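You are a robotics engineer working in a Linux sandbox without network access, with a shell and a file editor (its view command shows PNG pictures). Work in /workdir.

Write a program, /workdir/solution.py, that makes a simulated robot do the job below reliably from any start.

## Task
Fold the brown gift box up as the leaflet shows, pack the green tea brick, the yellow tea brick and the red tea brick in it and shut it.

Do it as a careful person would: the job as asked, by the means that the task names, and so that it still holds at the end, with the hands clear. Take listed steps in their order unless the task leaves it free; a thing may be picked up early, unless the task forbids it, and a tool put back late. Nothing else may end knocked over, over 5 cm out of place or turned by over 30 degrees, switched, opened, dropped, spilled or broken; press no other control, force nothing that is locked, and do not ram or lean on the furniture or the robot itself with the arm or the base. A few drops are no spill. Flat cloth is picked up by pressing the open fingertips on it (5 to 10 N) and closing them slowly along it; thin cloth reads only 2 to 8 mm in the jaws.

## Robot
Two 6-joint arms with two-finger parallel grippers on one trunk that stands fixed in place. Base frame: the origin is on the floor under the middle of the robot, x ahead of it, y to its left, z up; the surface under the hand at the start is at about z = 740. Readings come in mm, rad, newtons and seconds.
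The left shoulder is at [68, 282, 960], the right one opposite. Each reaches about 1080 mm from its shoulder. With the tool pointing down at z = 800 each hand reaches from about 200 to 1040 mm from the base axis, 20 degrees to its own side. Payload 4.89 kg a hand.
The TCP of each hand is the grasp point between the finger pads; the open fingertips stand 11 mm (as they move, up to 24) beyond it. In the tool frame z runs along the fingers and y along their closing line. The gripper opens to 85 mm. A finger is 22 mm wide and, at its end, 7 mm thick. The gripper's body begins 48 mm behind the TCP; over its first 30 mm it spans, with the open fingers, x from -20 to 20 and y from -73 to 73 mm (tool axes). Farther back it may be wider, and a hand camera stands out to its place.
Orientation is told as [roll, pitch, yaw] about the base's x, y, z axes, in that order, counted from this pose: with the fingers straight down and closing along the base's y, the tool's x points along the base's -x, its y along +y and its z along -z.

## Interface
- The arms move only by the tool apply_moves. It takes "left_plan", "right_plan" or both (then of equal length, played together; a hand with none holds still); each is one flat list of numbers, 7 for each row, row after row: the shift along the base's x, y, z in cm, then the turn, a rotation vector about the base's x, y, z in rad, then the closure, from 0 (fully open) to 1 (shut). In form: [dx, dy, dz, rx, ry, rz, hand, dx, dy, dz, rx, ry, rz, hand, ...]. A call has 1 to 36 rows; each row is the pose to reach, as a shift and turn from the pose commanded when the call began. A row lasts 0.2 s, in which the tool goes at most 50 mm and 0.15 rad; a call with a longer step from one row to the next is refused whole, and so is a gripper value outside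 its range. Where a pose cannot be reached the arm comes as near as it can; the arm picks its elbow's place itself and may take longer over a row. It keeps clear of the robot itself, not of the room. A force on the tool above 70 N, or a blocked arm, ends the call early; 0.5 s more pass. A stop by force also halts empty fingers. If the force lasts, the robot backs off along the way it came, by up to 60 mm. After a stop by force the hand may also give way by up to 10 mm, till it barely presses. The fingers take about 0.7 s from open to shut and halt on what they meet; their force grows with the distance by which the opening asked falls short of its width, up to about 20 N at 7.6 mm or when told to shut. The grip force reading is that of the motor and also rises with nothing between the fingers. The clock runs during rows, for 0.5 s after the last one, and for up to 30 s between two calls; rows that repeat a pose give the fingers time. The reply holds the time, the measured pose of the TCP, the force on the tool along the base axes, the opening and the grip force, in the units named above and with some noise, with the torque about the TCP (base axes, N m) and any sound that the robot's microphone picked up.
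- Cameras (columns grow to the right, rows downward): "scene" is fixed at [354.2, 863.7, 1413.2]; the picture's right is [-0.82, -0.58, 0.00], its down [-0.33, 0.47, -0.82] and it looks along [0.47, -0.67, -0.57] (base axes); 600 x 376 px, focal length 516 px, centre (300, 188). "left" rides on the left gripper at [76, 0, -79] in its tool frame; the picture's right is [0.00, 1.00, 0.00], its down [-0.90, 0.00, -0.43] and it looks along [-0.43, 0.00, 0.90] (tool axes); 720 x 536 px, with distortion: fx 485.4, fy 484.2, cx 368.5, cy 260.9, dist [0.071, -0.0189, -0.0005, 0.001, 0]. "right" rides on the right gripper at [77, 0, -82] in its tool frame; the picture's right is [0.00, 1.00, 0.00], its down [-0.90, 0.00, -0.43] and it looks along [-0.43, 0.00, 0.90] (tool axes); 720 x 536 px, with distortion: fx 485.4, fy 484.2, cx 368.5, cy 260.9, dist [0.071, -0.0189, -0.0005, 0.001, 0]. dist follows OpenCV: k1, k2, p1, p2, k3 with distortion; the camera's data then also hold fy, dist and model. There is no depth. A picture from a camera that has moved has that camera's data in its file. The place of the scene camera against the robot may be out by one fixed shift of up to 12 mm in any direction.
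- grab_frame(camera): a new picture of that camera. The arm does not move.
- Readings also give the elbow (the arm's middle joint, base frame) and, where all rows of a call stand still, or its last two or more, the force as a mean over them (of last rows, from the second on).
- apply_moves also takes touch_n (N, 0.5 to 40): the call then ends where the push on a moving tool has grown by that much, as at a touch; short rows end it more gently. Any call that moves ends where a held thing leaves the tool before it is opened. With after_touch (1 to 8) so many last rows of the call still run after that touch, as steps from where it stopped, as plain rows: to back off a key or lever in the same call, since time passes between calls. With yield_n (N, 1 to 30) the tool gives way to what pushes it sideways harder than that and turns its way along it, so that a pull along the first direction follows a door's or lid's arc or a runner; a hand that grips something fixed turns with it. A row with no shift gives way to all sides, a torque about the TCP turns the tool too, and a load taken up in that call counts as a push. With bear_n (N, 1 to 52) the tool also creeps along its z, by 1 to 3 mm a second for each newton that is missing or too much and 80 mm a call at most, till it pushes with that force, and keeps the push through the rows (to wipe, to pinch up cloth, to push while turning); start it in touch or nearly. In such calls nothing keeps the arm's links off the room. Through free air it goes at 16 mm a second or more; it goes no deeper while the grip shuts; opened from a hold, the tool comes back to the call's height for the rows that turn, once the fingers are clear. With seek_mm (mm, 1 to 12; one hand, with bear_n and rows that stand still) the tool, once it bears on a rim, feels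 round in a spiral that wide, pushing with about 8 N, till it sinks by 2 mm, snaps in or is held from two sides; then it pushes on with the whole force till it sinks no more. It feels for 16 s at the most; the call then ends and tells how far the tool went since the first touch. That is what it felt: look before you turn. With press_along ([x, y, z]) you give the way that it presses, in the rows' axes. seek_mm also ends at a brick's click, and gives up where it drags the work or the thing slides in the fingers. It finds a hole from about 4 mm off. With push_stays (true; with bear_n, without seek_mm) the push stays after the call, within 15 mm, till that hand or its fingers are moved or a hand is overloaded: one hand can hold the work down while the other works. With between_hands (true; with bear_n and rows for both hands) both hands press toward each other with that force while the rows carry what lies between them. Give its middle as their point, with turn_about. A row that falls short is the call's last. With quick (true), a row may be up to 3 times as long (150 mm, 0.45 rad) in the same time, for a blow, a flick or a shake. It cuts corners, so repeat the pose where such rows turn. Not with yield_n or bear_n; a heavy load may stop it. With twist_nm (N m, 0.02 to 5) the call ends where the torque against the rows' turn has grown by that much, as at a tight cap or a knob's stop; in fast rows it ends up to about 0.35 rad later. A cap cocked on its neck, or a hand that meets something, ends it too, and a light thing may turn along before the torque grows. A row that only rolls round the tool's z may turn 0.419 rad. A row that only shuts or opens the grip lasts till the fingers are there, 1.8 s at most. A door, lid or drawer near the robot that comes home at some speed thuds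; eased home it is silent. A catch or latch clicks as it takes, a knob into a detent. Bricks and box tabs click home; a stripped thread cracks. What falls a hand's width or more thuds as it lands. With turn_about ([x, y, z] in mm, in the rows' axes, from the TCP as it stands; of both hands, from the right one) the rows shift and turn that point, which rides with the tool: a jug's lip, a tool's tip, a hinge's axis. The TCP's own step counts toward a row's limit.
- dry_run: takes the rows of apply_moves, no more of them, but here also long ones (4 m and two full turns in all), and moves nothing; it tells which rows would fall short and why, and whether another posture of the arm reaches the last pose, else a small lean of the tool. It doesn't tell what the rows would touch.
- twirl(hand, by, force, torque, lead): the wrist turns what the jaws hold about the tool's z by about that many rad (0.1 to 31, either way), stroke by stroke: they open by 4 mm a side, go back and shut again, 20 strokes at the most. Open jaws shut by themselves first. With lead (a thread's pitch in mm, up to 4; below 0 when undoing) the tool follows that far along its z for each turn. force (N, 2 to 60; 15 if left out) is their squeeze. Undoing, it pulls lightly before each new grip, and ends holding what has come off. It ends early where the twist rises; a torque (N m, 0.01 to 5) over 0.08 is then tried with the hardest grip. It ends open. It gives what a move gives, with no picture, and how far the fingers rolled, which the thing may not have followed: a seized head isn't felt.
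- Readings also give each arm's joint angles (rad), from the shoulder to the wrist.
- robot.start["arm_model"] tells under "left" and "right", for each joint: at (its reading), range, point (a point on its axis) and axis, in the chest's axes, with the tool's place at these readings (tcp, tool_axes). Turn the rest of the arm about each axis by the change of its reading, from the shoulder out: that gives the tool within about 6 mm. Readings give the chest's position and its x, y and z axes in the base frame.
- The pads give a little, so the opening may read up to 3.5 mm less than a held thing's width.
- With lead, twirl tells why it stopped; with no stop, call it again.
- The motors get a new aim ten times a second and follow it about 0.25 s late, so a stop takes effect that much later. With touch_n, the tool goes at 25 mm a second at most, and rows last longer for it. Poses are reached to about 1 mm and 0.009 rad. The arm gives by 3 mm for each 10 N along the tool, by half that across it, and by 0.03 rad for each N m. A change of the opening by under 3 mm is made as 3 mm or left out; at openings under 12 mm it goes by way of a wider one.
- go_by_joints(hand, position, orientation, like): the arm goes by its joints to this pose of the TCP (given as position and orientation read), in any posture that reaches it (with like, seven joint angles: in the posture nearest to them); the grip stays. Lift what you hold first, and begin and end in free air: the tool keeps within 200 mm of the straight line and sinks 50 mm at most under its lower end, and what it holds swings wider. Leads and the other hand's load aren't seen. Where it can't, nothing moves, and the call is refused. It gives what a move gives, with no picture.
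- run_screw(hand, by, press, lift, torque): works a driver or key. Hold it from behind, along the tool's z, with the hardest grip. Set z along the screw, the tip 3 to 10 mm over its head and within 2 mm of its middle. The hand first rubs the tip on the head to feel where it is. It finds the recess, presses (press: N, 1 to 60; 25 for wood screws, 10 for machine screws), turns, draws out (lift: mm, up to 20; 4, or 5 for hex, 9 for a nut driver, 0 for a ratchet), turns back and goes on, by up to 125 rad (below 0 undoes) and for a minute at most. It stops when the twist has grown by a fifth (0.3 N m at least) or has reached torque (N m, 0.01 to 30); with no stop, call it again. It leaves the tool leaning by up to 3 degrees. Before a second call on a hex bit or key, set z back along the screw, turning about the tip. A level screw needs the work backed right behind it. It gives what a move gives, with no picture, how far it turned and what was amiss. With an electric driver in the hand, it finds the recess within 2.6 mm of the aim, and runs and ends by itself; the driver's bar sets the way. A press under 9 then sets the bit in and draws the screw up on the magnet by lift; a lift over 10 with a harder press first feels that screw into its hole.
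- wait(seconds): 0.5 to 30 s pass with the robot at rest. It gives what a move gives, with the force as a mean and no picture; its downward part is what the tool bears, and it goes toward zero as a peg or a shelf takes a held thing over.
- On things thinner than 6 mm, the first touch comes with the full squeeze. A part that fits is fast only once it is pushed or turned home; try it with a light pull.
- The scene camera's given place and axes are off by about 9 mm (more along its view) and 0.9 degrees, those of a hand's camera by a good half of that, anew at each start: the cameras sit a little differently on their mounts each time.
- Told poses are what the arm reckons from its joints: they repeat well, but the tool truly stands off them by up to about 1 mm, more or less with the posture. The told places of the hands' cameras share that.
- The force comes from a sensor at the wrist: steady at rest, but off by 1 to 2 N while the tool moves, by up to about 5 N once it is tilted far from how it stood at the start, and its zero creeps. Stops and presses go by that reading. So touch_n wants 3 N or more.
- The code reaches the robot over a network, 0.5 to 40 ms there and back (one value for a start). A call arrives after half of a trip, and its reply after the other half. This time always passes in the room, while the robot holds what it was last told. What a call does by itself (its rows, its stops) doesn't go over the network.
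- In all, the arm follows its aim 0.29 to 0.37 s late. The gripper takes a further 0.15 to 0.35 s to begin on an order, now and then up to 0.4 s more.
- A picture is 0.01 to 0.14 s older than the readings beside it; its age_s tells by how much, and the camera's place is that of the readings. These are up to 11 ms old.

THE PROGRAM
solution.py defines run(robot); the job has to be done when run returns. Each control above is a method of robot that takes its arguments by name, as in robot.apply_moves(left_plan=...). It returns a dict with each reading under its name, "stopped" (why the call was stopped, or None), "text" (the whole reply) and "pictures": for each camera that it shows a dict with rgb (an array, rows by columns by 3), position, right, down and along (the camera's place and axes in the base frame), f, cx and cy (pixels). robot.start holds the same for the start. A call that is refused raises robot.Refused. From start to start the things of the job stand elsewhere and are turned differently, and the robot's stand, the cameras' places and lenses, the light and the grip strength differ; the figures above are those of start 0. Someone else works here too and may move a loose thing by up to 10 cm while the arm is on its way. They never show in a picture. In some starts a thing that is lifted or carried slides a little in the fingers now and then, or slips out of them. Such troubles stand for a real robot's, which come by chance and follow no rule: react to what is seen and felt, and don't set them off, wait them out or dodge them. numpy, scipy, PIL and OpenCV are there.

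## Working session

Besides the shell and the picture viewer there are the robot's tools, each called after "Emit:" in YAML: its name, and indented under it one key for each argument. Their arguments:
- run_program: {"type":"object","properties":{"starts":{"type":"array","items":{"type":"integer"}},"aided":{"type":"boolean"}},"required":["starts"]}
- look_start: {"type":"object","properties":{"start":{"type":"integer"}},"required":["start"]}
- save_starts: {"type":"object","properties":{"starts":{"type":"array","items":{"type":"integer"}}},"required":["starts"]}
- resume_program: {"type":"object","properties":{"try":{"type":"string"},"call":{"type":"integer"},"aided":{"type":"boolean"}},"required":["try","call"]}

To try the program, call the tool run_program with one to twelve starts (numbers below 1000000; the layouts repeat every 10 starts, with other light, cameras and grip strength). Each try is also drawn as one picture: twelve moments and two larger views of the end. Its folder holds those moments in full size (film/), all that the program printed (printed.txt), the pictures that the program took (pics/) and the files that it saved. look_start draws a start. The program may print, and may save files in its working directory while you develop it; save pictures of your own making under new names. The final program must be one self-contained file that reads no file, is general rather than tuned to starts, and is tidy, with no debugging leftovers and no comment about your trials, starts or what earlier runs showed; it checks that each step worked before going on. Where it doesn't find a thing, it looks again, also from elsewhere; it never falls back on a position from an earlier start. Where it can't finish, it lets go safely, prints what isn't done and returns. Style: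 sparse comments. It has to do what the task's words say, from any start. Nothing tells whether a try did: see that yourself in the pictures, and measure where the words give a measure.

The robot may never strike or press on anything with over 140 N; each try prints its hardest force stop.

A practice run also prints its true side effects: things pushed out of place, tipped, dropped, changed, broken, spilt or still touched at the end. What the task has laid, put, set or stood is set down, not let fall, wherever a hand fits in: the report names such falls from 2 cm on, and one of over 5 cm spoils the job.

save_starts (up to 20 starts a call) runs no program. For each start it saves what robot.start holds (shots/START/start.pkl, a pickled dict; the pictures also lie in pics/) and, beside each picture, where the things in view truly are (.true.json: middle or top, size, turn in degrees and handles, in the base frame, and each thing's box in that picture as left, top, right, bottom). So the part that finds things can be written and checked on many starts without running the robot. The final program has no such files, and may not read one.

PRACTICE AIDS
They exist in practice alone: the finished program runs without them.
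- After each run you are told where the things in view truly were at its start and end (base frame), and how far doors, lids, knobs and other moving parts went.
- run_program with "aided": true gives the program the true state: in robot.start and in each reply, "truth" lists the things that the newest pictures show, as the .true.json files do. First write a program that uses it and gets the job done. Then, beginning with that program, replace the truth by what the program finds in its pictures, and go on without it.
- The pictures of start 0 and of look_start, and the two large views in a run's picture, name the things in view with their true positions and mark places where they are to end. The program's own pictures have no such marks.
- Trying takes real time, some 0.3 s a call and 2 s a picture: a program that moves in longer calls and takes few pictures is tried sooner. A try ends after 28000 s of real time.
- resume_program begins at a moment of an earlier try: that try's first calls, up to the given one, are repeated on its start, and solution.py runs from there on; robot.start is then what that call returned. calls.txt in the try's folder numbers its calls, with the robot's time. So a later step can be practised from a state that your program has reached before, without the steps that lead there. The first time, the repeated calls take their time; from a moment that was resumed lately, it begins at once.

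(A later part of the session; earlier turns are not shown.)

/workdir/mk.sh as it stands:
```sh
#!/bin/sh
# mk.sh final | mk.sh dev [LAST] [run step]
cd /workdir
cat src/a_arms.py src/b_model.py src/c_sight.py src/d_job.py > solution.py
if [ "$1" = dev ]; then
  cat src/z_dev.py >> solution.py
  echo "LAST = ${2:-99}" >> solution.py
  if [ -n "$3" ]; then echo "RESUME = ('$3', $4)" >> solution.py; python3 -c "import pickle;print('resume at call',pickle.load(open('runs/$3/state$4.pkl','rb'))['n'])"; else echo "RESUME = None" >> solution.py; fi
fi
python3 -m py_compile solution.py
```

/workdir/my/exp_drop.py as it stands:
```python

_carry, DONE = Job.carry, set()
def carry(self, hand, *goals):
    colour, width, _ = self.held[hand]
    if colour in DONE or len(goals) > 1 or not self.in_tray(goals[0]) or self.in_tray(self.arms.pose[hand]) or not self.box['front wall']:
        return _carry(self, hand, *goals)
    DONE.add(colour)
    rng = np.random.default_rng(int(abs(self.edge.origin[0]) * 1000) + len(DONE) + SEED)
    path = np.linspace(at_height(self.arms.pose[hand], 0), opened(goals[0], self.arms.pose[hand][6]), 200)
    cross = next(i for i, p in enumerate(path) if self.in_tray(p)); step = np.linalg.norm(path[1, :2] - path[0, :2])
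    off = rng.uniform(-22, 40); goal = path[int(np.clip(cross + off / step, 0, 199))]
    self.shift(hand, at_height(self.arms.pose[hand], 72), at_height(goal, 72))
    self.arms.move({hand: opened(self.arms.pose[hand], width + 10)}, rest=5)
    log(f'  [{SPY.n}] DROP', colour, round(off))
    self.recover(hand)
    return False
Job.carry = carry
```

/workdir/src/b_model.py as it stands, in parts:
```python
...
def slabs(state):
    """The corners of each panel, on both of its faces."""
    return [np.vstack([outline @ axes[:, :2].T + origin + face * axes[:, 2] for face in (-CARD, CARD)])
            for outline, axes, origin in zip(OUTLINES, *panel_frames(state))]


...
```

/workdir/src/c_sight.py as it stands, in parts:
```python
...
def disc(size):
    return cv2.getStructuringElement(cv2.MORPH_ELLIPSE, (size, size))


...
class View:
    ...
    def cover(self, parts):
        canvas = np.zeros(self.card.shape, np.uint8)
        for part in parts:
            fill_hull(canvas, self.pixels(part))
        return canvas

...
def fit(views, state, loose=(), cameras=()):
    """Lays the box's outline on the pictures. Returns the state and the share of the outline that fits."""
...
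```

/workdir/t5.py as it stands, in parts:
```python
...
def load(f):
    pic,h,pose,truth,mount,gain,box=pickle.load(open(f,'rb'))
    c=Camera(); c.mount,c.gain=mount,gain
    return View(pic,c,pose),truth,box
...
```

```bash
cd /workdir; cat src/z_dev.py; cat ed.py ev.py; ls runs | tail -20; sh mk.sh dev; cat my/exp_drop.py >> solution.py; echo "SEED = 0" >> solution.py; python3 -m py_compile solution.py
```

```text
import pickle, time, traceback
np.set_printoptions(precision=1, suppress=True, linewidth=250)
LOG, FULL = open('log.txt', 'w'), open('full.txt', 'w')
SHORT = {'lid': 'LID', 'lid flap': 'FL', 'flap': 'FL', 'left lid wing': 'LW', 'right lid wing': 'RW', 'floor': 'tilt'}
def short(k): return SHORT.get(k) or ''.join(w[0] for w in k.split()).upper()
def log(*a):
    print(*a, file=LOG, flush=True); print(*a, file=FULL, flush=True)
class Spy:
    def __init__(s, robot, n0):
        s.r = robot; s.Refused = robot.Refused; s.start = robot.start; s.n = n0; s.T = {}; s.fresh = []; s.B = []; s.job = None; s.hist = []; s.note(s.start)
    def note(s, r):
        if r.get('truth'):
            s.fresh = []; s.B = [t for t in r['truth'] if t['name'] == 'tea brick']
            for t in r['truth']:
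                k = t['name'].replace('brown gift box', '').strip()
                if k != 'tea brick': s.T[k] = t; s.fresh.append(k)
    def angles(s):
        return ' '.join(f"{short(k)}={t['now']:.0f}{'' if k in s.fresh else '?'}" for k, t in sorted(s.T.items()) if abs(t.get('now', 0)) > 0.6)
    def __getattr__(s, name):
        def call(**kw):
            r = getattr(s.r, name)(**kw); s.n += 1; s.note(r)
            odd = [l for l in r['text'].split('\n') if (':' not in l[:34] or l.startswith(('sound', 'heard'))) and 'joints allow' not in l and not l.startswith('stopped')]
            if name != 'grab_frame':
                if odd: log(f'  [{s.n}] TEXT', str(odd)[:300])
                if r.get('stopped'): log(f'  [{s.n}] STOP', r['stopped'][:110])
                A = s.job.arms; old = A.reply; A.reply = r
                f = s.job.behind() if abs(wrap(s.job.box['yaw'])) > 60 and s.job.box['front wall'] else s.job.ahead()
                o = f'[{s.n}] '; Q = {h: A.measured(h) for h in HANDS}
                for h in HANDS:
                    if h + '_plan' in kw or np.linalg.norm(A.force(h)) > 4:
                        q = Q[h]; o += f"{h[0]}:{np.r_[f.local(q), q[2]].round().astype(int)} F{np.r_[A.force(h)[:2] @ f.axes, A.force(h)[2]]} " + (f'w{q[6]:.1f} ' if q[6] > 1 else '')
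                A.reply = old; b = s.T.get('')
                if b: o += f"box{f.local(np.array(b['centre'])).round().astype(int)} {wrap(b['yaw'] + 90 - s.job.box['yaw']):.0f} {b.get('tilt') or ''} " + s.angles()
                print(o, file=FULL, flush=True)
                s.hist.append((f'{s.n} ', {h: q + [0, 0, TABLE, 0, 0, 0, 0] for h, q in Q.items()}, dict(s.T), np.r_[f.origin, TABLE], f.yaw, list(s.B)))
            elif s.job:
                h = kw['camera']; A = s.job.arms
                pickle.dump((r['pictures'][h], h, A.measured(h, A.pose[h]), r.get('truth'), s.job.cameras[h].mount, s.job.cameras[h].gain, dict(s.job.box)), open(f'v{s.n:03d}.pkl', 'wb'))
            return r
        return call
_fit = fit
def fit(views, state, loose=(), cameras=()):
    S, q = _fit(views, state, loose, cameras); b = SPY.T.get('')
    o = f"  [{SPY.n}] fit q{q:.2f} {np.array([S['x'], S['y'], S['yaw']])} "
    if b: o += f"err{np.array([S['x'] - b['centre'][0], S['y'] - b['centre'][1], wrap(S['yaw'] - b['yaw'] - 90)])} "
    o += ' '.join(f'{short(k)}={S[k]:.0f}' for k in loose)
    for c in cameras: o += f' {c.mount}'
    SPY.last_fit = o + (' | ' + SPY.angles() if loose and b else ''); print(o, file=FULL, flush=True)
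    if cameras or q <= 0.7: log(SPY.last_fit)
    return S, q
_look = Eyes.look
def look(self, *a, **k):
    r = _look(self, *a, **k); log(SPY.last_fit); return r
Eyes.look = look
_bricks = View.bricks
def bricks(self, z):
    F = _bricks(self, z); o = ''
    for c, p in F.items():
        o += f'{c}{p} '
        if SPY.B:
            t = min(SPY.B, key=lambda t: np.hypot(*(p[:2] - t['centre'][:2]))); o += f"err{np.r_[p[:2] - t['centre'][:2], wrap(p[2] - t['yaw'], 180)]} "
    print(f'  [{SPY.n}] bricks z{z:.0f}', o, file=FULL, flush=True); return F
View.bricks = bricks
_moved = Eyes.box_has_moved
def box_has_moved(self):
    r = _moved(self)
    if r: log(f'  [{SPY.n}] MOVED')
    return r
Eyes.box_has_moved = box_has_moved
_unl = View.unlabelled_brick
def unlabelled_brick(self, colour, z, state):
    p = _unl(self, colour, z, state); o = ''
    if p is not None and SPY.B:
        t = min(SPY.B, key=lambda t: np.hypot(*(p[:2] - t['centre'][:2]))); o = f"err{np.r_[p[:2] - t['centre'][:2], wrap(p[2] - t['yaw'], 180)]} tilt{t['tilt']}"
    log(f'  [{SPY.n}] bare z{z:.0f}', colour, p, o); return p
View.unlabelled_brick = unlabelled_brick
def traced(name):
    f = getattr(Job, name)
    def g(self, *a):
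        log(f'  [{SPY.n}] >{name}', *a); return f(self, *a)
    setattr(Job, name, g)
for _n in ('rake', 'recover', 'park', 'put_in', 'spot'): traced(_n)
KEEP = ('box', 'bricks', 'packed')
def run(robot):
    global SPY
    first, n0, saved = 0, 0, None
    if RESUME:
        first = RESUME[1]; saved = pickle.load(open(f'/workdir/runs/{RESUME[0]}/state{first}.pkl', 'rb')); n0 = saved['n']
    SPY = Spy(robot, n0); job = SPY.job = Job(SPY)
    if saved:
        for k in KEEP: setattr(job, k, saved.get(k, {}))
        job.packed = set(job.packed)
        job.bricks = {c: b[:3] for c, b in job.bricks.items()}
        job.edge = Frame(*saved['edge']); job.arms.pose = saved['pose']; job.arms.clicks = saved['clicks']
        for h in HANDS: job.cameras[h].mount, job.cameras[h].gain = saved['cams'][h]
    t0 = time.time()
    try:
        for i, (name, step) in list(enumerate(STEPS))[first:LAST]:
            if job.edge: pickle.dump({**{k: getattr(job, k) for k in KEEP}, 'n': SPY.n, 'edge': (job.edge.origin, job.edge.yaw), 'pose': job.arms.pose, 'clicks': job.arms.clicks, 'cams': {h: (c.mount, c.gain) for h, c in job.cameras.items()}}, open(f'state{i}.pkl', 'wb'))
            log(f'== {i} {step.__name__} from call {SPY.n}' + (f' edge {job.edge.origin[0]:.1f} {job.edge.yaw:.1f}' if i == 1 else ''))
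            step(job)
        log('END', SPY.n, f'{time.time() - t0:.0f}s', SPY.angles())
    except Exception as e:
        log('FAILED', SPY.n, repr(e)[:300], ' < '.join(f'{f.name}:{f.lineno}' for f in traceback.extract_tb(e.__traceback__)[::-1][:5]))
    pickle.dump(SPY.hist, open('hist.pkl', 'wb'))
import sys
def sub(f,*pairs):
    p='/workdir/src/'+f; s=open(p).read()
    for a,b in zip(pairs[::2],pairs[1::2]):
        if s.count(a)!=1: print('!!',s.count(a),repr(a[:70])); continue
        s=s.replace(a,b)
    open(p,'w').write(s)
def between(f,start,end,new):
    p='/workdir/src/'+f; s=open(p).read(); a=s.index(start); b=s.index(end,a+1)
    open(p,'w').write(s[:a]+new+s[b:])
"""Lists where bricks or the box moved while not gripped, and how bricks sat in the hand."""
import sys,pickle,glob,numpy as np
for D in sorted(sum((glob.glob('runs/'+a+'*') for a in sys.argv[1:]),[])):
    H=pickle.load(open(D+'/hist.pkl','rb')); out=[]; known=[]; box=None
    for n,Q,T,o,yaw,B in H:
        tips=[q[:3] for q in Q.values()]
        for b in B:
            c=np.array(b['centre']); d=min(np.linalg.norm(c-t) for t in tips)
            if b.get('tilt',0)>4: out.append(f'{n}tilt{b["tilt"]}')
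            if d<35: 
                known.append(c); continue
            if known and len(known)>=3 and min(np.linalg.norm(c[:2]-k[:2]) for k in known)>8: out.append(f'{n}new{c.round().astype(int).tolist()}')
            known.append(c)
    print(D,out)
037_start18
037_start19
038_start15
039_start15
040_start11
040_start16
040_start20
040_start22
040_start23
040_start24
040_start27
040_start28
041_start27
042_start27
043_start21
043_start25
043_start26
043_start29
043_start30
043_start33
```

Emit:
run_program:
  starts: [21,25,26,29,30,33]
  aided: true

```text
start 21: the program ran to its end; ended at 462 s after 158 calls; force stops 0; side effects: none; picture: runs/044_start21/film.png
truly, at the start (base frame, mm): brown gift box middle [766.0, -71.0, 741.0], turned -62.0 degrees; tea brick middle [890.0, -291.0, 749.0], turned 43.0 degrees; brown gift box inside top [768.0, -70.0, 743.0], turned -62.0 degrees; tea brick middle [1066.0, -199.0, 749.0], turned -117.0 degrees; tea brick middle [855.0, 220.0, 749.0], turned 92.0 degrees; brown gift box inner wall middle [644.0, -135.0, 741.0], turned to -0.0 degrees (shut 90.0, open 0.0); brown gift box right front ear middle [739.0, -209.0, 741.0], turned to -0.0 degrees (shut 90.0, open 0.0); brown gift box wall top middle [667.0, -124.0, 741.0], turned to -0.0 degrees (shut 90.0, open 0.0); brown gift box front wall middle [690.0, -111.0, 741.0], turned to -0.0 degrees (shut 90.0, open 0.0); brown gift box right side middle [817.0, -167.0, 741.0], turned to 0.0 degrees (shut 90.0, open 0.0); brown gift box left front ear middle [636.0, -16.0, 741.0], turned to -0.0 degrees (shut 90.0, open 0.0); brown gift box left side middle [715.0, 26.0, 741.0], turned to 0.0 degrees (shut 90.0, open 0.0); brown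 gift box left back ear middle [791.0, 66.0, 741.0], turned to 0.0 degrees (shut 90.0, open 0.0); brown gift box right back ear middle [893.0, -126.0, 741.0], turned to 0.0 degrees (shut 90.0, open 0.0); brown gift box back wall middle [843.0, -30.0, 741.0], turned to -0.0 degrees (shut 90.0, open 0.0)
truly, at the end (base frame, mm): brown gift box middle [732.0, 0.0, 742.0], turned -90.0 degrees; tea brick middle [896.0, -370.0, 749.0], turned 43.0 degrees; brown gift box inside top [734.0, 0.0, 743.0], turned -90.0 degrees; tea brick middle [777.0, -371.0, 749.0], turned -117.0 degrees; tea brick middle [856.0, 370.0, 749.0], turned 92.0 degrees; brown gift box left side middle [733.0, 87.0, 764.0], turned to 88.8 degrees (shut 90.0, open 0.0); brown gift box right side middle [732.0, -87.0, 764.0], turned to 88.8 degrees (shut 90.0, open 0.0); brown gift box left back ear middle [794.0, 61.0, 764.0], turned to 88.2 degrees (shut 90.0, open 0.0); brown gift box right back ear middle [794.0, -62.0, 764.0], turned to 88.1 degrees (shut 90.0, open 0.0); brown gift box wall top middle [671.0, 0.0, 787.0], turned to 80.2 degrees (shut 90.0, open 0.0); brown gift box left front ear middle [672.0, 58.0, 765.0], turned to 89.6 degrees (shut 90.0, open 0.0); brown gift box right front ear middle [671.0, -59.0, 765.0], turned to 89.6 degrees (shut 90.0, open 0.0); brown gift box inner wall middle [675.0, 0.0, 766.0], turned to 98.8 degrees (shut 90.0, open 0.0); brown gift box front wall middle [668.0, 0.0, 764.0], turned to 89.4 degrees (shut 90.0, open 0.0); brown gift box back wall middle [819.0, -1.0, 742.0], turned to -0.0 degrees (shut 90.0, open 0.0); brown gift box left lid wing middle [904.0, 98.0, 742.0], turned to 0.1 degrees (shut 90.0, open 0.0)
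truly, parts that move: brown gift box inner wall turns from 90 (shut) to 0 (open) degrees: -0 at the start, -0 to 121.2 on the way, 98.8 at the end; brown gift box right front ear turns from 90 (shut) to 0 (open) degrees: -0 at the start, -38.4 to 140 on the way, 89.6 at the end; brown gift box wall top turns from 90 (shut) to 0 (open) degrees: -0 at the start, -0 to 80.2 on the way, 80.2 at the end; brown gift box front wall turns from 90 (shut) to 0 (open) degrees: -0 at the start, -0.1 to 92.4 on the way, 89.4 at the end; brown gift box right side turns from 90 (shut) to 0 (open) degrees: 0 at the start, 0 to 148.9 on the way, 88.8 at the end; brown gift box left front ear turns from 90 (shut) to 0 (open) degrees: -0 at the start, -38.5 to 140.7 on the way, 89.6 at the end; brown gift box left side turns from 90 (shut) to 0 (open) degrees: 0 at the start, 0 to 148.9 on the way, 88.8 at the end; brown gift box left back ear turns from 90 (shut) to 0 (open) degrees: 0 at the start, -38.5 to 148.2 on the way, 88.2 at the end

start 25: the program ran to its end; ended at 1285 s after 491 calls; force stops 0; side effects: none; picture: runs/044_start25/film.png
truly, at the start (base frame, mm): brown gift box middle [783.0, 4.0, 741.0], turned -89.0 degrees; tea brick middle [670.0, -258.0, 749.0], turned 114.0 degrees; brown gift box inside top [785.0, 4.0, 743.0], turned -89.0 degrees; tea brick middle [838.0, -243.0, 749.0], turned 85.0 degrees; tea brick middle [839.0, 238.0, 749.0], turned -21.0 degrees; brown gift box left front ear middle [692.0, 111.0, 741.0], turned to -0.0 degrees (shut 90.0, open 0.0); brown gift box right front ear middle [696.0, -107.0, 741.0], turned to -0.0 degrees (shut 90.0, open 0.0); brown gift box right side middle [785.0, -105.0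, 741.0], turned to 0.0 degrees (shut 90.0, open 0.0); brown gift box left side middle [781.0, 113.0, 741.0], turned to 0.0 degrees (shut 90.0, open 0.0); brown gift box inner wall middle [645.0, 1.0, 741.0], turned to 0.0 degrees (shut 90.0, open 0.0); brown gift box wall top middle [670.0, 2.0, 741.0], turned to -0.0 degrees (shut 90.0, open 0.0); brown gift box right back ear middle [871.0, -103.0, 741.0], turned to 0.0 degrees (shut 90.0, open 0.0); brown gift box front wall middle [696.0, 2.0, 741.0], turned to -0.0 degrees (shut 90.0, open 0.0); brown gift box left back ear middle [867.0, 114.0, 741.0], turned to 0.0 degrees (shut 90.0, open 0.0)
truly, at the end (base frame, mm): brown gift box middle [680.0, 2.0, 741.0], turned 180.0 degrees; brown gift box right back ear middle [619.0, -59.0, 764.0], turned to 89.4 degrees (shut 90.0, open 0.0); brown gift box right front ear middle [623.0, 63.0, 764.0], turned to 89.6 degrees (shut 90.0, open 0.0); brown gift box right lid wing middle [598.0, -2.0, 770.0], turned to 88.6 degrees (shut 90.0, open 0.0); brown gift box right side middle [594.0, 3.0, 764.0], turned to 89.9 degrees (shut 90.0, open 0.0); brown gift box wall top middle [681.0, 63.0, 786.0], turned to 91.9 degrees (shut 90.0, open 0.0); brown gift box lid flap middle [681.0, 55.0, 768.0], turned to 86.5 degrees (shut 90.0, open 0.0); brown gift box lid middle [680.0, -5.0, 786.0], turned to 93.0 degrees (shut 90.0, open 0.0); brown gift box front wall middle [681.0, 66.0, 764.0], turned to 89.4 degrees (shut 90.0, open 0.0); brown gift box back wall middle [680.0, -63.0, 764.0], turned to 87.2 degrees (shut 90.0, open 0.0); brown gift box inner wall middle [681.0, 59.0, 764.0], turned to 87.1 degrees (shut 90.0, open 0.0); brown gift box left side middle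 [767.0, 1.0, 764.0], turned to 89.9 degrees (shut 90.0, open 0.0)
truly, parts that move: brown gift box left front ear turns from 90 (shut) to 0 (open) degrees: -0 at the start, -45 to 141.6 on the way, 89.6 at the end; brown gift box right front ear turns from 90 (shut) to 0 (open) degrees: -0 at the start, -39.4 to 139.8 on the way, 89.6 at the end; brown gift box right side turns from 90 (shut) to 0 (open) degrees: 0 at the start, 0 to 149.1 on the way, 89.9 at the end; brown gift box left side turns from 90 (shut) to 0 (open) degrees: 0 at the start, 0 to 150.5 on the way, 89.9 at the end; brown gift box inner wall turns from 90 (shut) to 0 (open) degrees: 0 at the start, 0 to 108.9 on the way, 87.1 at the end; brown gift box wall top turns from 90 (shut) to 0 (open) degrees: -0 at the start, -0 to 98.1 on the way, 91.9 at the end; brown gift box right back ear turns from 90 (shut) to 0 (open) degrees: 0 at the start, -39.3 to 149.1 on the way, 89.4 at the end; brown gift box front wall turns from 90 (shut) to 0 (open) degrees: -0 at the start, -0 to 91.7 on the way, 89.4 at the end

start 26: the program ran to its end; ended at 1225 s after 469 calls; force stops 0; side effects: none; picture: runs/044_start26/film.png
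truly, at the start (base frame, mm): brown gift box middle [846.0, 55.0, 741.0], turned 59.0 degrees; tea brick middle [735.0, -181.0, 749.0], turned -124.0 degrees; brown gift box inside top [845.0, 56.0, 743.0], turned 59.0 degrees; tea brick middle [932.0, -279.0, 749.0], turned 35.0 degrees; tea brick middle [912.0, 314.0, 749.0], turned 12.0 degrees; brown gift box right lid wing middle [752.0, 229.0, 741.0], turned to 0.0 degrees (shut 90.0, open 0.0); brown gift box lid flap middle [637.0, 183.0, 741.0], turned to -0.0 degrees (shut 90.0, open 0.0); brown gift box lid middle [703.0, 143.0, 741.0], turned to -0.0 degrees (shut 90.0, open 0.0); brown gift box right back ear middle [829.0, 193.0, 741.0], turned to 0.0 degrees (shut 90.0, open 0.0); brown gift box back wall middle [772.0, 101.0, 741.0], turned to -0.0 degrees (shut 90.0, open 0.0); brown gift box left lid wing middle [649.0, 60.0, 741.0], turned to 0.0 degrees (shut 90.0, open 0.0); brown gift box right side middle [903.0, 149.0, 741.0], turned to -0.0 degrees (shut 90.0, open 0.0); brown gift box left back ear middle [716.0, 7.0, 741.0], turned to 0.0 degrees (shut 90.0, open 0.0); brown gift box left side middle [789.0, -38.0, 741.0], turned to 0.0 degrees (shut 90.0, open 0.0); brown gift box left front ear middle [865.0, -84.0, 741.0], turned to -0.0 degrees (shut 90.0, open 0.0); brown gift box right front ear middle [979.0, 102.0, 741.0], turned to -0.0 degrees (shut 90.0, open 0.0)
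truly, at the end (base frame, mm): brown gift box middle [782.0, -7.0, 741.0], turned 178.0 degrees; brown gift box right back ear middle [718.0, -65.0, 764.0], turned to 89.4 degrees (shut 90.0, open 0.0); brown gift box right front ear middle [726.0, 57.0, 764.0], turned to 89.6 degrees (shut 90.0, open 0.0); brown gift box right lid wing middle [700.0, -8.0, 770.0], turned to 91.1 degrees (shut 90.0, open 0.0); brown gift box right side middle [695.0, -3.0, 764.0], turned to 89.9 degrees (shut 90.0, open 0.0); brown gift box wall top middle [784.0, 54.0, 787.0], turned to 84.3 degrees (shut 90.0, open 0.0); brown gift box lid flap middle [784.0, 46.0, 769.0], turned to 86.9 degrees (shut 90.0, open 0.0); brown gift box back wall middle [779.0, -72.0, 764.0], turned to 87.1 degrees (shut 90.0, open 0.0); brown gift box lid middle [781.0, -14.0, 787.0], turned to 92.6 degrees (shut 90.0, open 0.0); brown gift box front wall middle [784.0, 58.0, 764.0], turned to 89.4 degrees (shut 90.0, open 0.0); brown gift box inner wall middle [784.0, 51.0, 765.0], turned to 94.7 degrees (shut 90.0, open 0.0); brown gift box left side middle [868.0, -10.0, 764.0], turned to 89.9 degrees (shut 90.0, open 0.0)
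truly, parts that move: brown gift box right lid wing turns from 90 (shut) to 0 (open) degrees: 0 at the start, 0 to 152.9 on the way, 91.1 at the end; brown gift box lid flap turns from 90 (shut) to 0 (open) degrees: -0 at the start, -0 to 110.6 on the way, 86.9 at the end; brown gift box lid turns from 90 (shut) to 0 (open) degrees: -0 at the start, -1.3 to 92.6 on the way, 92.6 at the end; brown gift box right back ear turns from 90 (shut) to 0 (open) degrees: 0 at the start, -34.3 to 150.5 on the way, 89.4 at the end; brown gift box back wall turns from 90 (shut) to 0 (open) degrees: -0 at the start, -0.2 to 90.6 on the way, 87.1 at the end; brown gift box left lid wing turns from 90 (shut) to 0 (open) degrees: 0 at the start, 0 to 147.3 on the way, 87.6 at the end; brown gift box right side turns from 90 (shut) to 0 (open) degrees: -0 at the start, -0 to 147.9 on the way, 89.9 at the end; brown gift box left back ear turns from 90 (shut) to 0 (open) degrees: 0 at the start, -42.8 to 148.3 on the way, 89.4 at the end

start 29: the program ran to its end; ended at 1232 s after 462 calls; force stops 0; side effects: tea brick red was dropped, not set down; tea brick was let fall 6 cm into its place; picture: runs/044_start29/film.png
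truly, at the start (base frame, mm): brown gift box middle [735.0, 63.0, 741.0], turned -81.0 degrees; tea brick middle [749.0, -157.0, 749.0], turned -157.0 degrees; brown gift box inside top [737.0, 64.0, 743.0], turned -81.0 degrees; tea brick middle [831.0, -337.0, 749.0], turned -20.0 degrees; tea brick middle [761.0, 317.0, 749.0], turned 127.0 degrees; brown gift box left front ear middle [630.0, 157.0, 741.0], turned to -0.0 degrees (shut 90.0, open 0.0); brown gift box inner wall middle [599.0, 41.0, 741.0], turned to -0.0 degrees (shut 90.0, open 0.0); brown gift box wall top middle [624.0, 46.0, 741.0], turned to -0.0 degrees (shut 90.0, open 0.0); brown gift box front wall middle [650.0, 50.0, 741.0], turned to -0.0 degrees (shut 90.0, open 0.0); brown gift box left side middle [718.0, 171.0, 741.0], turned to 0.0 degrees (shut 90.0, open 0.0); brown gift box right front ear middle [665.0, -58.0, 741.0], turned to -0.0 degrees (shut 90.0, open 0.0); brown gift box left back ear middle [803.0, 185.0, 741.0], turned to 0.0 degrees (shut 90.0, open 0.0)
truly, at the end (base frame, mm): brown gift box middle [681.0, 1.0, 741.0], turned 180.0 degrees; tea brick middle [708.0, 25.0, 752.0], turned -180.0 degrees; brown gift box inside top [681.0, -1.0, 743.0], turned 180.0 degrees; tea brick middle [710.0, -29.0, 752.0], turned 1.0 degrees; tea brick middle [649.0, 0.0, 752.0], turned 134.0 degrees; brown gift box wall top middle [681.0, 62.0, 787.0], turned to 83.2 degrees (shut 90.0, open 0.0); brown gift box right side middle [594.0, 1.0, 764.0], turned to 89.7 degrees (shut 90.0, open 0.0); brown gift box inner wall middle [681.0, 58.0, 765.0], turned to 95.8 degrees (shut 90.0, open 0.0); brown gift box right back ear middle [620.0, -61.0, 764.0], turned to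 88.2 degrees (shut 90.0, open 0.0); brown gift box front wall middle [681.0, 65.0, 764.0], turned to 89.4 degrees (shut 90.0, open 0.0); brown gift box back wall middle [681.0, -79.0, 758.0], turned to 45.8 degrees (shut 90.0, open 0.0); brown gift box left front ear middle [739.0, 62.0, 764.0], turned to 89.6 degrees (shut 90.0, open 0.0); brown gift box left back ear middle [742.0, -61.0, 764.0], turned to 87.3 degrees (shut 90.0, open 0.0); brown gift box left side middle [768.0, 1.0, 764.0], turned to 89.8 degrees (shut 90.0, open 0.0); brown gift box right lid wing middle [599.0, -125.0, 830.0], turned to 89.5 degrees (shut 90.0, open 0.0); brown gift box lid middle [681.0, -136.0, 817.0], turned to 0.6 degrees (shut 90.0, open 0.0)
truly, parts that move: brown gift box left front ear turns from 90 (shut) to 0 (open) degrees: -0 at the start, -42.1 to 141.9 on the way, 89.6 at the end; brown gift box inner wall turns from 90 (shut) to 0 (open) degrees: -0 at the start, -0 to 109.3 on the way, 95.8 at the end; brown gift box wall top turns from 90 (shut) to 0 (open) degrees: -0 at the start, -0 to 94.1 on the way, 83.2 at the end; brown gift box front wall turns from 90 (shut) to 0 (open) degrees: -0 at the start, -0.1 to 92.2 on the way, 89.4 at the end; brown gift box left side turns from 90 (shut) to 0 (open) degrees: 0 at the start, 0 to 149.8 on the way, 89.8 at the end; brown gift box right front ear turns from 90 (shut) to 0 (open) degrees: -0 at the start, -37.6 to 140.9 on the way, 89.6 at the end; brown gift box left back ear turns from 90 (shut) to 0 (open) degrees: 0 at the start, -42.1 to 147 on the way, 87.3 at the end; brown gift box right side turns from 90 (shut) to 0 (open) degrees: 0 at the start, 0 to 148.7 on the way, 89.7 at the end

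start 30: the program ran to its end; ended at 1001 s after 352 calls; force stops 0; side effects: none; picture: runs/044_start30/film.png
truly, at the start (base frame, mm): brown gift box middle [776.0, 100.0, 741.0], turned -113.0 degrees; tea brick middle [710.0, -158.0, 749.0], turned -48.0 degrees; brown gift box inside top [778.0, 99.0, 743.0], turned -113.0 degrees; tea brick middle [834.0, -204.0, 749.0], turned 38.0 degrees; tea brick middle [638.0, 356.0, 749.0], turned 41.0 degrees; brown gift box left front ear middle [737.0, 235.0, 741.0], turned to -0.0 degrees (shut 90.0, open 0.0); brown gift box right front ear middle [651.0, 35.0, 741.0], turned to -0.0 degrees (shut 90.0, open 0.0); brown gift box inner wall middle [649.0, 154.0, 741.0], turned to 0.0 degrees (shut 90.0, open 0.0); brown gift box wall top middle [673.0, 144.0, 741.0], turned to -0.0 degrees (shut 90.0, open 0.0); brown gift box right side middle [733.0, 0.0, 741.0], turned to 0.0 degrees (shut 90.0, open 0.0); brown gift box front wall middle [696.0, 134.0, 741.0], turned to -0.0 degrees (shut 90.0, open 0.0); brown gift box left side middle [819.0, 200.0, 741.0], turned to 0.0 degrees (shut 90.0, open 0.0); brown gift box right back ear middle [813.0, -34.0, 741.0], turned to 0.0 degrees (shut 90.0, open 0.0); brown gift box left back ear middle [898.0, 166.0, 741.0], turned to 0.0 degrees (shut 90.0, open 0.0); brown gift box right lid wing middle [895.0, -58.0, 741.0], turned to 0.0 degrees (shut 90.0, open 0.0); brown gift box back wall middle [856.0, 66.0, 741.0], turned to -0.0 degrees (shut 90.0, open 0.0)
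truly, at the end (base frame, mm): brown gift box middle [681.0, 1.0, 741.0], turned 180.0 degrees; brown gift box right front ear middle [623.0, 63.0, 764.0], turned to 89.6 degrees (shut 90.0, open 0.0); brown gift box right back ear middle [619.0, -59.0, 764.0], turned to 89.4 degrees (shut 90.0, open 0.0); brown gift box right lid wing middle [599.0, -3.0, 770.0], turned to 89.6 degrees (shut 90.0, open 0.0); brown gift box wall top middle [681.0, 62.0, 787.0], turned to 84.8 degrees (shut 90.0, open 0.0); brown gift box right side middle [594.0, 2.0, 764.0], turned to 89.9 degrees (shut 90.0, open 0.0); brown gift box lid flap middle [681.0, 54.0, 769.0], turned to 86.9 degrees (shut 90.0, open 0.0); brown gift box front wall middle [681.0, 66.0, 764.0], turned to 89.4 degrees (shut 90.0, open 0.0); brown gift box lid middle [681.0, -6.0, 787.0], turned to 92.6 degrees (shut 90.0, open 0.0); brown gift box inner wall middle [681.0, 58.0, 765.0], turned to 94.2 degrees (shut 90.0, open 0.0); brown gift box back wall middle [680.0, -64.0, 764.0], turned to 87.1 degrees (shut 90.0, open 0.0); brown gift box left side middle [767.0, 1.0, 764.0], turned to 89.9 degrees (shut 90.0, open 0.0)
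truly, parts that move: brown gift box left front ear turns from 90 (shut) to 0 (open) degrees: -0 at the start, -45.5 to 141.3 on the way, 89.6 at the end; brown gift box right front ear turns from 90 (shut) to 0 (open) degrees: -0 at the start, -44.1 to 141.3 on the way, 89.6 at the end; brown gift box inner wall turns from 90 (shut) to 0 (open) degrees: 0 at the start, 0 to 109 on the way, 94.2 at the end; brown gift box wall top turns from 90 (shut) to 0 (open) degrees: -0 at the start, -0 to 98.1 on the way, 84.8 at the end; brown gift box right side turns from 90 (shut) to 0 (open) degrees: 0 at the start, 0 to 150.3 on the way, 89.9 at the end; brown gift box front wall turns from 90 (shut) to 0 (open) degrees: -0 at the start, -0.1 to 91.7 on the way, 89.4 at the end; brown gift box left side turns from 90 (shut) to 0 (open) degrees: 0 at the start, 0 to 150.6 on the way, 89.9 at the end; brown gift box right back ear turns from 90 (shut) to 0 (open) degrees: 0 at the start, -44 to 149.4 on the way, 89.4 at the end

start 33: the program ran to its end; ended at 992 s after 360 calls; force stops 0; side effects: tea brick green was dropped, not set down; tea brick was let fall 6 cm into its place; picture: runs/044_start33/film.png
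truly, at the start (base frame, mm): brown gift box middle [765.0, -35.0, 741.0], turned -103.0 degrees; tea brick middle [724.0, -254.0, 749.0], turned 126.0 degrees; brown gift box inside top [767.0, -35.0, 743.0], turned -103.0 degrees; tea brick middle [1018.0, -207.0, 749.0], turned -94.0 degrees; tea brick middle [838.0, 320.0, 749.0], turned 35.0 degrees; brown gift box left front ear middle [702.0, 91.0, 741.0], turned to -0.0 degrees (shut 90.0, open 0.0); brown gift box inner wall middle [631.0, -4.0, 741.0], turned to -0.0 degrees (shut 90.0, open 0.0); brown gift box wall top middle [655.0, -10.0, 741.0], turned to -0.0 degrees (shut 90.0, open 0.0); brown gift box front wall middle [681.0, -16.0, 741.0], turned to -0.0 degrees (shut 90.0, open 0.0); brown gift box left side middle [789.0, 72.0, 741.0], turned to 0.0 degrees (shut 90.0, open 0.0); brown gift box right side middle [741.0, -141.0, 741.0], turned to 0.0 degrees (shut 90.0, open 0.0); brown gift box right front ear middle [654.0, -121.0, 741.0], turned to -0.0 degrees (shut 90.0, open 0.0); brown gift box right back ear middle [826.0, -160.0, 741.0], turned to 0.0 degrees (shut 90.0, open 0.0); brown gift box left back ear middle [873.0, 53.0, 741.0], turned to 0.0 degrees (shut 90.0, open 0.0); brown gift box right lid wing middle [911.0, -168.0, 741.0], turned to 0.0 degrees (shut 90.0, open 0.0)
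truly, at the end (base frame, mm): brown gift box middle [649.0, -18.0, 741.0], turned 176.0 degrees; tea brick middle [691.0, 14.0, 752.0], turned -4.0 degrees; brown gift box inside top [648.0, -20.0, 743.0], turned 176.0 degrees; tea brick middle [895.0, -371.0, 749.0], turned -94.0 degrees; brown gift box wall top middle [653.0, 43.0, 787.0], turned to 87.9 degrees (shut 90.0, open 0.0); brown gift box left side middle [734.0, -24.0, 764.0], turned to 91.7 degrees (shut 90.0, open 0.0); brown gift box inner wall middle [653.0, 39.0, 765.0], turned to 91.2 degrees (shut 90.0, open 0.0); brown gift box front wall middle [653.0, 46.0, 764.0], turned to 89.4 degrees (shut 90.0, open 0.0); brown gift box left back ear middle [705.0, -84.0, 763.0], turned to 87.8 degrees (shut 90.0, open 0.0); brown gift box left lid wing middle [721.0, -159.0, 823.0], turned to 89.8 degrees (shut 90.0, open 0.0); brown gift box back wall middle [643.0, -99.0, 756.0], turned to 40.4 degrees (shut 90.0, open 0.0); brown gift box lid middle [639.0, -162.0, 809.0], turned to -0.5 degrees (shut 90.0, open 0.0); brown gift box right side middle [562.0, -12.0, 764.0], turned to 89.9 degrees (shut 90.0, open 0.0); brown gift box lid flap middle [636.0, -204.0, 864.0], turned to 59.0 degrees (shut 90.0, open 0.0); brown gift box right back ear middle [583.0, -75.0, 764.0], turned to 88.5 degrees (shut 90.0, open 0.0); brown gift box right lid wing middle [558.0, -148.0, 823.0], turned to 90.7 degrees (shut 90.0, open 0.0)
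truly, parts that move: brown gift box left front ear turns from 90 (shut) to 0 (open) degrees: -0 at the start, -38.8 to 140.9 on the way, 89.6 at the end; brown gift box inner wall turns from 90 (shut) to 0 (open) degrees: -0 at the start, -0 to 108.5 on the way, 91.2 at the end; brown gift box wall top turns from 90 (shut) to 0 (open) degrees: -0 at the start, -0 to 97.8 on the way, 87.9 at the end; brown gift box front wall turns from 90 (shut) to 0 (open) degrees: -0 at the start, -0 to 92.2 on the way, 89.4 at the end; brown gift box left side turns from 90 (shut) to 0 (open) degrees: 0 at the start, 0 to 149 on the way, 91.7 at the end; brown gift box right side turns from 90 (shut) to 0 (open) degrees: 0 at the start, 0 to 149.4 on the way, 89.9 at the end; brown gift box right front ear turns from 90 (shut) to 0 (open) degrees: -0 at the start, -40.5 to 140.1 on the way, 89.6 at the end; brown gift box right back ear turns from 90 (shut) to 0 (open) degrees: 0 at the start, -40.5 to 149.2 on the way, 88.5 at the end
```

```bash
cd /workdir; for d in runs/044_*; do echo "## $d"; grep -E "STOP|TEXT|FAILED|END|MOVED|DROP|>rake|>park|>recover" $d/log.txt | grep -v click | cut -c1-200; done
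```

```text
## runs/044_start21
  [31] >park right
  [42] >park right
  [53] >park left
FAILED 158 Trouble('the front wall does not stand') fold_front:1126 < run:1510
## runs/044_start25
  [31] >park right
  [42] >park right
  [53] >park left
  [232] DROP green -1
  [232] >recover right
  [240] >rake green
  [245] STOP stopped in row 4 (left hand): the force on the tool changed by as much as was asked; the commanded pose now li
  [255] >rake green
  [260] STOP stopped in row 9 (left hand): the force on the tool changed by as much as was asked; the commanded pose now li
  [270] >rake green
  [275] STOP stopped in row 20 (left hand): the force on the tool changed by as much as was asked; the commanded pose now l
  [293] STOP stopped in row 17 (left hand): the force on the tool changed by as much as was asked; the commanded pose now l
  [315] >rake green
  [320] STOP stopped in row 19 (left hand): the force on the tool changed by as much as was asked; the commanded pose now l
  [335] STOP stopped in row 3 (left hand): the force on the tool changed by as much as was asked; the commanded pose now li
  [336] >rake green
  [341] STOP stopped in row 19 (left hand): the force on the tool changed by as much as was asked; the commanded pose now l
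  [353] >park left
  [403] DROP yellow -10
  [403] >recover right
  [442] DROP red -12
  [442] >recover left
END 491 1321s BW=87 FW=89 IW=87 LBE=89? LFE=90 LW=88? LS=90? LID=93 FL=86 RBE=89 RFE=90 RW=89 RS=90 WT=92
## runs/044_start26
  [31] >park right
  [42] >park right
  [53] >park left
  [250] DROP green 10
  [250] >recover right
  [295] DROP yellow -13
  [295] >recover right
  [311] >park right
  [312] TEXT ['heard: thud']
  [312] STOP stopped in row 12 (right hand): the held thing left the tool; the commanded pose is now the measured one
  [312] >recover right
  [322] >rake yellow
  [327] STOP stopped in row 20 (right hand): the force on the tool changed by as much as was asked; the commanded pose now 
  [333] >rake yellow
  [338] STOP stopped in row 20 (right hand): the force on the tool changed by as much as was asked; the commanded pose now 
  [344] >rake yellow
  [349] STOP stopped in row 19 (right hand): the force on the tool changed by as much as was asked; the commanded pose now 
  [356] >rake yellow
  [361] STOP stopped in row 20 (right hand): the force on the tool changed by as much as was asked; the commanded pose now 
  [420] DROP red 3
  [420] >recover left
END 469 1164s BW=87 FW=89 IW=95 LBE=89 LFE=90 LW=88? LS=90? LID=93 FL=87 RBE=89 RFE=90 RW=91 RS=90 WT=84
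## runs/044_start29
  [31] >park right
  [32] STOP stopped in row 7 (right hand): the held thing left the tool; the commanded pose is now the measured one
  [32] >recover right
  [42] >park right
  [53] >park left
  [222] DROP green 12
  [222] >recover right
  [255] STOP stopped in row 34 (right hand): the held thing left the tool; the commanded pose is now the measured one
  [255] >recover right
  [273] STOP stopped in row 12 (right hand): the held thing left the tool; the commanded pose is now the measured one
  [273] >recover right
  [289] >park right
  [312] DROP yellow -15
  [312] >recover right
  [351] DROP red 14
  [351] >recover left
  [363] STOP stopped in row 6 (left hand): the force on the tool changed by as much as was asked; the commanded pose now li
  [369] STOP stopped in row 6 (left hand): the force on the tool changed by as much as was asked; the commanded pose now li
  [375] STOP stopped in row 6 (left hand): the force on the tool changed by as much as was asked; the commanded pose now li
  [381] STOP stopped in row 6 (left hand): the force on the tool changed by as much as was asked; the commanded pose now li
  [382] >rake red
  [387] STOP stopped in row 18 (left hand): the force on the tool changed by as much as was asked; the commanded pose now l
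  [393] >rake red
  [398] STOP stopped in row 19 (left hand): the force on the tool changed by as much as was asked; the commanded pose now l
  [409] STOP stopped in row 6 (left hand): the force on the tool changed by as much as was asked; the commanded pose now li
  [415] STOP stopped in row 6 (left hand): the force on the tool changed by as much as was asked; the commanded pose now li
  [421] STOP stopped in row 7 (left hand): the force on the tool changed by as much as was asked; the commanded pose now li
  [427] STOP stopped in row 6 (left hand): the force on the tool changed by as much as was asked; the commanded pose now li
  [428] >rake red
  [433] STOP stopped in row 19 (left hand): the force on the tool changed by as much as was asked; the commanded pose now l
  [439] >rake red
  [444] STOP stopped in row 19 (left hand): the force on the tool changed by as much as was asked; the commanded pose now l
  [455] STOP stopped in row 6 (left hand): the force on the tool changed by as much as was asked; the commanded pose now li
  [461] STOP stopped in row 6 (left hand): the force on the tool changed by as much as was asked; the commanded pose now li
FAILED 462 Trouble('the red brick could not be gripped') pick:844 < put_in:1290 < g:1489 < pack:1316 < run:1510
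## runs/044_start30
  [31] >park right
  [42] >park right
  [221] DROP green 8
  [221] >recover right
  [259] DROP yellow 6
  [259] >recover right
  [295] DROP red 13
  [295] >recover left
  [302] >rake red
  [307] STOP stopped in row 11 (left hand): the force on the tool changed by as much as was asked; the commanded pose now l
END 352 1050s BW=87 FW=89 IW=94 LBE=89? LFE=90 LW=89? LS=90? LID=93 FL=87 RBE=89 RFE=90 RW=90 RS=90 WT=85
## runs/044_start33
  [31] >park right
  [42] >park right
  [221] DROP green 33
  [221] >recover right
  [228] >rake green
  [233] STOP stopped in row 19 (left hand): the force on the tool changed by as much as was asked; the commanded pose now l
  [249] STOP stopped in row 6 (left hand): the force on the tool changed by as much as was asked; the commanded pose now li
  [250] >rake green
  [255] STOP stopped in row 19 (left hand): the force on the tool changed by as much as was asked; the commanded pose now l
  [269] >rake green
  [274] STOP stopped in row 19 (left hand): the force on the tool changed by as much as was asked; the commanded pose now l
  [285] STOP stopped in row 7 (left hand): the force on the tool changed by as much as was asked; the commanded pose now li
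  [286] >rake green
  [291] STOP stopped in row 19 (left hand): the force on the tool changed by as much as was asked; the commanded pose now l
  [305] >rake green
  [310] STOP stopped in row 19 (left hand): the force on the tool changed by as much as was asked; the commanded pose now l
  [321] STOP stopped in row 4 (left hand): the force on the tool changed by as much as was asked; the commanded pose now li
  [330] >rake green
  [335] STOP stopped in row 19 (left hand): the force on the tool changed by as much as was asked; the commanded pose now l
  [349] >rake green
  [354] STOP stopped in row 19 (left hand): the force on the tool changed by as much as was asked; the commanded pose now l
FAILED 360 Trouble('the green brick could not be gripped') pick:844 < put_in:1290 < g:1489 < pack:1316 < run:1510
```

```bash
cd /workdir; tail -12 runs/044_start21/log.txt | cut -c1-260; tail -8 runs/044_start21/full.txt | cut -c1-260; cat t5.py; grep -h "FW=" runs/0{37,40,43,44}_*/log.txt | grep -E "fit.* FW=[0-9]+ \|" | cut -c1-90
```

```text
== 2 line_up from call 57
  [66] fit q1.00 [712.2 -11.9   6.1] err[1.2 0.1 0.1] 
  [75] fit q0.99 [658.1  -1.9   2. ] err[ 1.1  0.1 -0. ] 
  [84] fit q0.99 [650.5  -0.6   0.6] err[ 1.5 -0.6 -0.4] 
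== 3 fold_sides from call 84
  [101] fit q0.99 [652.4  -0.1   0.6] err[ 1.4 -0.1 -0.4] LS=90 RS=90 LBE=-20 LFE=-18 RBE=-20 RFE=-18 | LBE=-20 LFE=-20 LS=89 RBE=-20 RFE=-20 RS=89
== 4 fold_ears from call 101
  [128] fit q0.99 [654.7  -0.2   0.6] err[ 0.7 -0.2 -0.4] LS=83 RS=82 LBE=92 LFE=81 RBE=92 RFE=80 | LBE=88 LFE=83 LS=82 RBE=88 RFE=82 RS=82
== 5 fold_front from call 128
  [152] TEXT ['heard: click, click']
  [158] fit q0.95 [731.9  -0.2  -0.1] err[-0.1 -0.2 -0.1] FW=143 | FW=89 IW=99 LBE=88 LFE=90 LS=89 RBE=88 RFE=90 RS=89 WT=80
FAILED 158 Trouble('the front wall does not stand') fold_front:1126 < run:1510
[153] l:[-60 121  86] F[-0.6  0.2 -0.6] box[ 2 -1] -1  FW=89 IW=99 LBE=88 LFE=90 LS=89 RBE=88 RFE=90 RS=89 WT=80
[154] r:[-60   0   9] F[-0.1  0.4 -0.6] w26.2 box[ 2 -1] -1  FW=89 IW=99 LBE=88 LFE=90 LS=89 RBE=88 RFE=90 RS=89 WT=80
[155] r:[-60   0  90] F[-0.2 -0.1 -1.2] w26.2 box[ 2 -1] -1  FW=89 IW=99 LBE=88 LFE=90 LS=89 RBE=88 RFE=90 RS=89 WT=80
[156] l:[ 12 115 282] F[-0.7  0.8 -0.8] r:[  10 -114  282] F[ 0.4  0.5 -0.3] box[ 2 -1] -1  FW=89 IW=99 LBE=88 LFE=90 LS=89 RBE=88 RFE=90 RS=89 WT=80
  [158] fit q1.00 [732.8  -0.2  -0.1] err[ 0.8 -0.2 -0.1] FW=89
  [158] fit q0.95 [731.9  -0.2  -0.1] err[-0.1 -0.2 -0.1] FW=143
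  [158] fit q0.95 [731.9  -0.2  -0.1] err[-0.1 -0.2 -0.1] FW=143 | FW=89 IW=99 LBE=88 LFE=90 LS=89 RBE=88 RFE=90 RS=89 WT=80
FAILED 158 Trouble('the front wall does not stand') fold_front:1126 < run:1510
import pickle,glob,numpy as np,cv2,sys
from solution import *
COLOURS=list(SLOTS)
def load(f):
    pic,h,pose,truth,mount,gain,box=pickle.load(open(f,'rb'))
    c=Camera(); c.mount,c.gain=mount,gain
    return View(pic,c,pose),truth,box
if __name__=='__main__':
  for D in sorted(glob.glob('runs/040_*')+glob.glob('runs/037_*')):
    fs=sorted(glob.glob(D+'/v*.pkl'))
    v,truth,box=load(fs[-3]); r,g,b=np.moveaxis(v.rgb+1,-1,0); o=D[-11:]+' '
    F=v.bricks(21); cover=np.zeros(r.shape,np.uint8)
    for c in COLOURS:
        if c not in F: continue
        p=F[c]; P=lambda a,b_,z0,z1: np.c_[cuboid((-a,a),(-b_,b_),(z0,z1))[:,:2]@flat_turn(p[2]).T+p[:2],cuboid((-a,a),(-b_,b_),(z0,z1))[:,2]]
        m=v.cover([P(27,19,3,21)])&(1-v.cover([P(24.5,16,21,21)])); cover|=v.cover([P(31,23,3,23)])
        m=m>0
        q={'green':(g/r,g/b),'yellow':(g/b,r/g),'red':(r/g,g/b)}[c]
        o+=f'{c[0]} '+' '.join('%.2f-%.2f'%tuple(np.percentile(x[m],[10,90])) for x in q)+' | '
    rest=(cover==0)&(v.free>0)&(g>20)
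    card=rest&(r>g); mat=rest&(g>1.3*r)
    o+='card g/b %.2f r/g %.2f mat g/b %.2f g/r %.2f'%(np.percentile((g/b)[card],99.5),np.percentile((r/g)[card],99.5),np.percentile((g/b)[mat],99.5),np.percentile((g/r)[mat],99.5))
    print(o)
  [144] fit q1.00 [681.8  -2.6  -1.3] err[ 0.8 -0.6 -0.3] FW=90 | FW=89 IW=97 LBE=87 LFE=9
  [143] fit q1.00 [681.8   0.5   0.5] err[ 0.8 -0.5  0.5] FW=88 | FW=89 IW=98 LBE=88 LFE=9
  [141] fit q0.99 [731.6  -1.7  -1. ] err[ 0.6 -0.7  0. ] FW=88 | FW=89 IW=98 LBE=87 LFE=9
  [157] fit q1.00 [730.7  -1.   -1.1] err[ 0.7  0.  -0.1] FW=88 | FW=89 IW=98 LBE=88 LFE=9
  [156] fit q0.99 [682.3   0.1  -0.2] err[ 1.3 -0.9 -0.2] FW=88 | FW=89 IW=99 LBE=87 LFE=9
  [138] fit q1.00 [682.1  -2.1  -1. ] err[1.1 0.9 0. ] FW=88 | FW=89 IW=95 LBE=88 LFE=90 L
  [152] fit q1.00 [679.3   1.2   0.2] err[-0.7  0.2  0.2] FW=90 | FW=89 IW=93 LBE=88 LFE=9
  [145] fit q1.00 [683.3   0.2   0.3] err[ 1.3 -0.8  0.3] FW=88 | FW=89 IW=97 LBE=87 LFE=9
  [164] fit q1.00 [731.8   0.2   0.4] err[ 0.8 -0.8 -0.6] FW=88 | FW=89 IW=94 LBE=88 LFE=9
  [191] fit q1.00 [781.7   0.3   0.5] err[ 0.7  0.3 -0.5] FW=88 | FW=89 IW=96 LBE=88 LFE=9
  [148] fit q0.99 [679.4  -1.4  -1.4] err[-0.6  0.6 -0.4] FW=91 | FW=89 IW=92 LBE=89 LFE=9
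  [178] fit q1.00 [682.1  -0.6  -0.4] err[ 1.1  0.4 -0.4] FW=88 | FW=89 IW=95 LBE=89 LFE=9
  [144] fit q1.00 [728.4  -0.7  -0.8] err[-0.6 -0.7  0.2] FW=90 | FW=89 IW=92 LBE=88 LFE=9
  [155] fit q0.89 [730.4  -0.4  -1. ] err[ 0.4 -0.4  0. ] FW=87 | FW=89 IW=95 LBE=88 LFE=9
  [142] fit q1.00 [680.4  -0.8  -1.3] err[ 0.4 -0.8 -0.3] FW=88 | FW=89 IW=94 LBE=89 LFE=9
  [170] fit q0.98 [681.1   0.6   0.2] err[ 0.1 -0.4  0.2] FW=90 | FW=89 IW=93 LBE=88 LFE=9
  [167] fit q1.00 [731.1   0.9   0.3] err[ 0.1 -0.1  0.3] FW=90 | FW=89 IW=96 LBE=88 LFE=9
  [159] fit q0.99 [682.1  -0.   -0.3] err[ 1.1 -0.  -0.3] FW=88 | FW=89 IW=93 LBE=88 LFE=9
  [182] fit q1.00 [780.5   0.5  -0. ] err[ 0.5 -0.5 -0. ] FW=88 | FW=89 IW=97 LBE=88 LFE=9
  [144] fit q0.99 [683.2   1.   -0. ] err[ 1.2 -1.  -0. ] FW=90 | FW=89 IW=94 LBE=87 LFE=9
  [148] fit q0.98 [681.9  -2.1  -0.9] err[ 0.9 -1.1  0.1] FW=89 | FW=89 IW=94 LBE=87 LFE=9
  [148] fit q0.99 [731.   -2.   -1.1] err[-0.  -0.  -0.1] FW=87 | FW=89 IW=94 LBE=88 LFE=9
  [158] fit q0.95 [731.9  -0.2  -0.1] err[-0.1 -0.2 -0.1] FW=143 | FW=89 IW=99 LBE=88 LFE=
  [155] fit q1.00 [681.9  -1.8  -0.9] err[ 0.9 -0.8  0.1] FW=88 | FW=89 IW=94 LBE=88 LFE=9
  [173] fit q1.00 [779.9   0.1   0.6] err[-0.1 -0.9 -0.4] FW=89 | FW=89 IW=95 LBE=88 LFE=9
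  [146] fit q1.00 [683.6   0.5   0.3] err[ 1.6 -0.5  0.3] FW=88 | FW=89 IW=94 LBE=87 LFE=9
  [144] fit q0.99 [681.2  -2.3  -0.9] err[-0.8 -1.3  0.1] FW=91 | FW=89 IW=94 LBE=88 LFE=9
  [144] fit q0.99 [730.7  -0.6  -1. ] err[-0.3  0.4 -0. ] FW=88 | FW=89 IW=93 LBE=88 LFE=9
```

```bash
cd /workdir; cat > t10.py <<'E'
from t5 import *
vs=[load(f'runs/044_start21/v{n}.pkl') for n in (157,158)]
views=[v[0] for v in vs]; box=vs[0][2]
b,q=fit(views,box,['front wall']); print(b['front wall'],q)
for a in [b['front wall'],*range(0,131,6)]:
    parts=slabs({**b,'front wall':a}); print(round(a),[int((v.cover(parts)*v.vote).sum()) for v in views],end='; ')
ims=[]
for v in views:
    im=np.clip(v.rgb,0,255).astype(np.uint8).copy()
    e=v.card-cv2.erode(v.card,disc(3)); im[e>0]=(255,0,0); im[v.free==0]//=2
    ims.append(im)
cv2.imwrite('my/a.png',np.hstack(ims)[...,::-1])
E
python3 t10.py
```

```text
Traceback (most recent call last):
  File "/workdir/t10.py", line 4, in <module>
    b,q=fit(views,box,['front wall']); print(b['front wall'],q)
        ~~~^^^^^^^^^^^^^^^^^^^^^^^^^^
  File "/workdir/solution.py", line 1452, in fit
    S, q = _fit(views, state, loose, cameras); b = SPY.T.get('')
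                                                   ^^^
NameError: name 'SPY' is not defined. Did you mean: 'Spy'?
```

View /workdir/my/a.png

```text
The path /workdir/my/a.png does not exist. Please provide a valid path.
```

```bash
cd /workdir; sh mk.sh final; python3 t10.py
```

```text
87.82575338931915 1.0
88 [57828, 61160]; 0 [51964, 54962]; 6 [51948, 54942]; 12 [51929, 54927]; 18 [51909, 54908]; 24 [51888, 54880]; 30 [51866, 54844]; 36 [51813, 54794]; 42 [51772, 54745]; 48 [51701, 54688]; 54 [51623, 54593]; 60 [51544, 54506]; 66 [51713, 54764]; 72 [53282, 56342]; 78 [54975, 58135]; 84 [56662, 59965]; 90 [57863, 61145]; 96 [57784, 61060]; 102 [57761, 61034]; 108 [57731, 61027]; 114 [57728, 61025]; 120 [57688, 61022]; 126 [57664, 61022]; 
```

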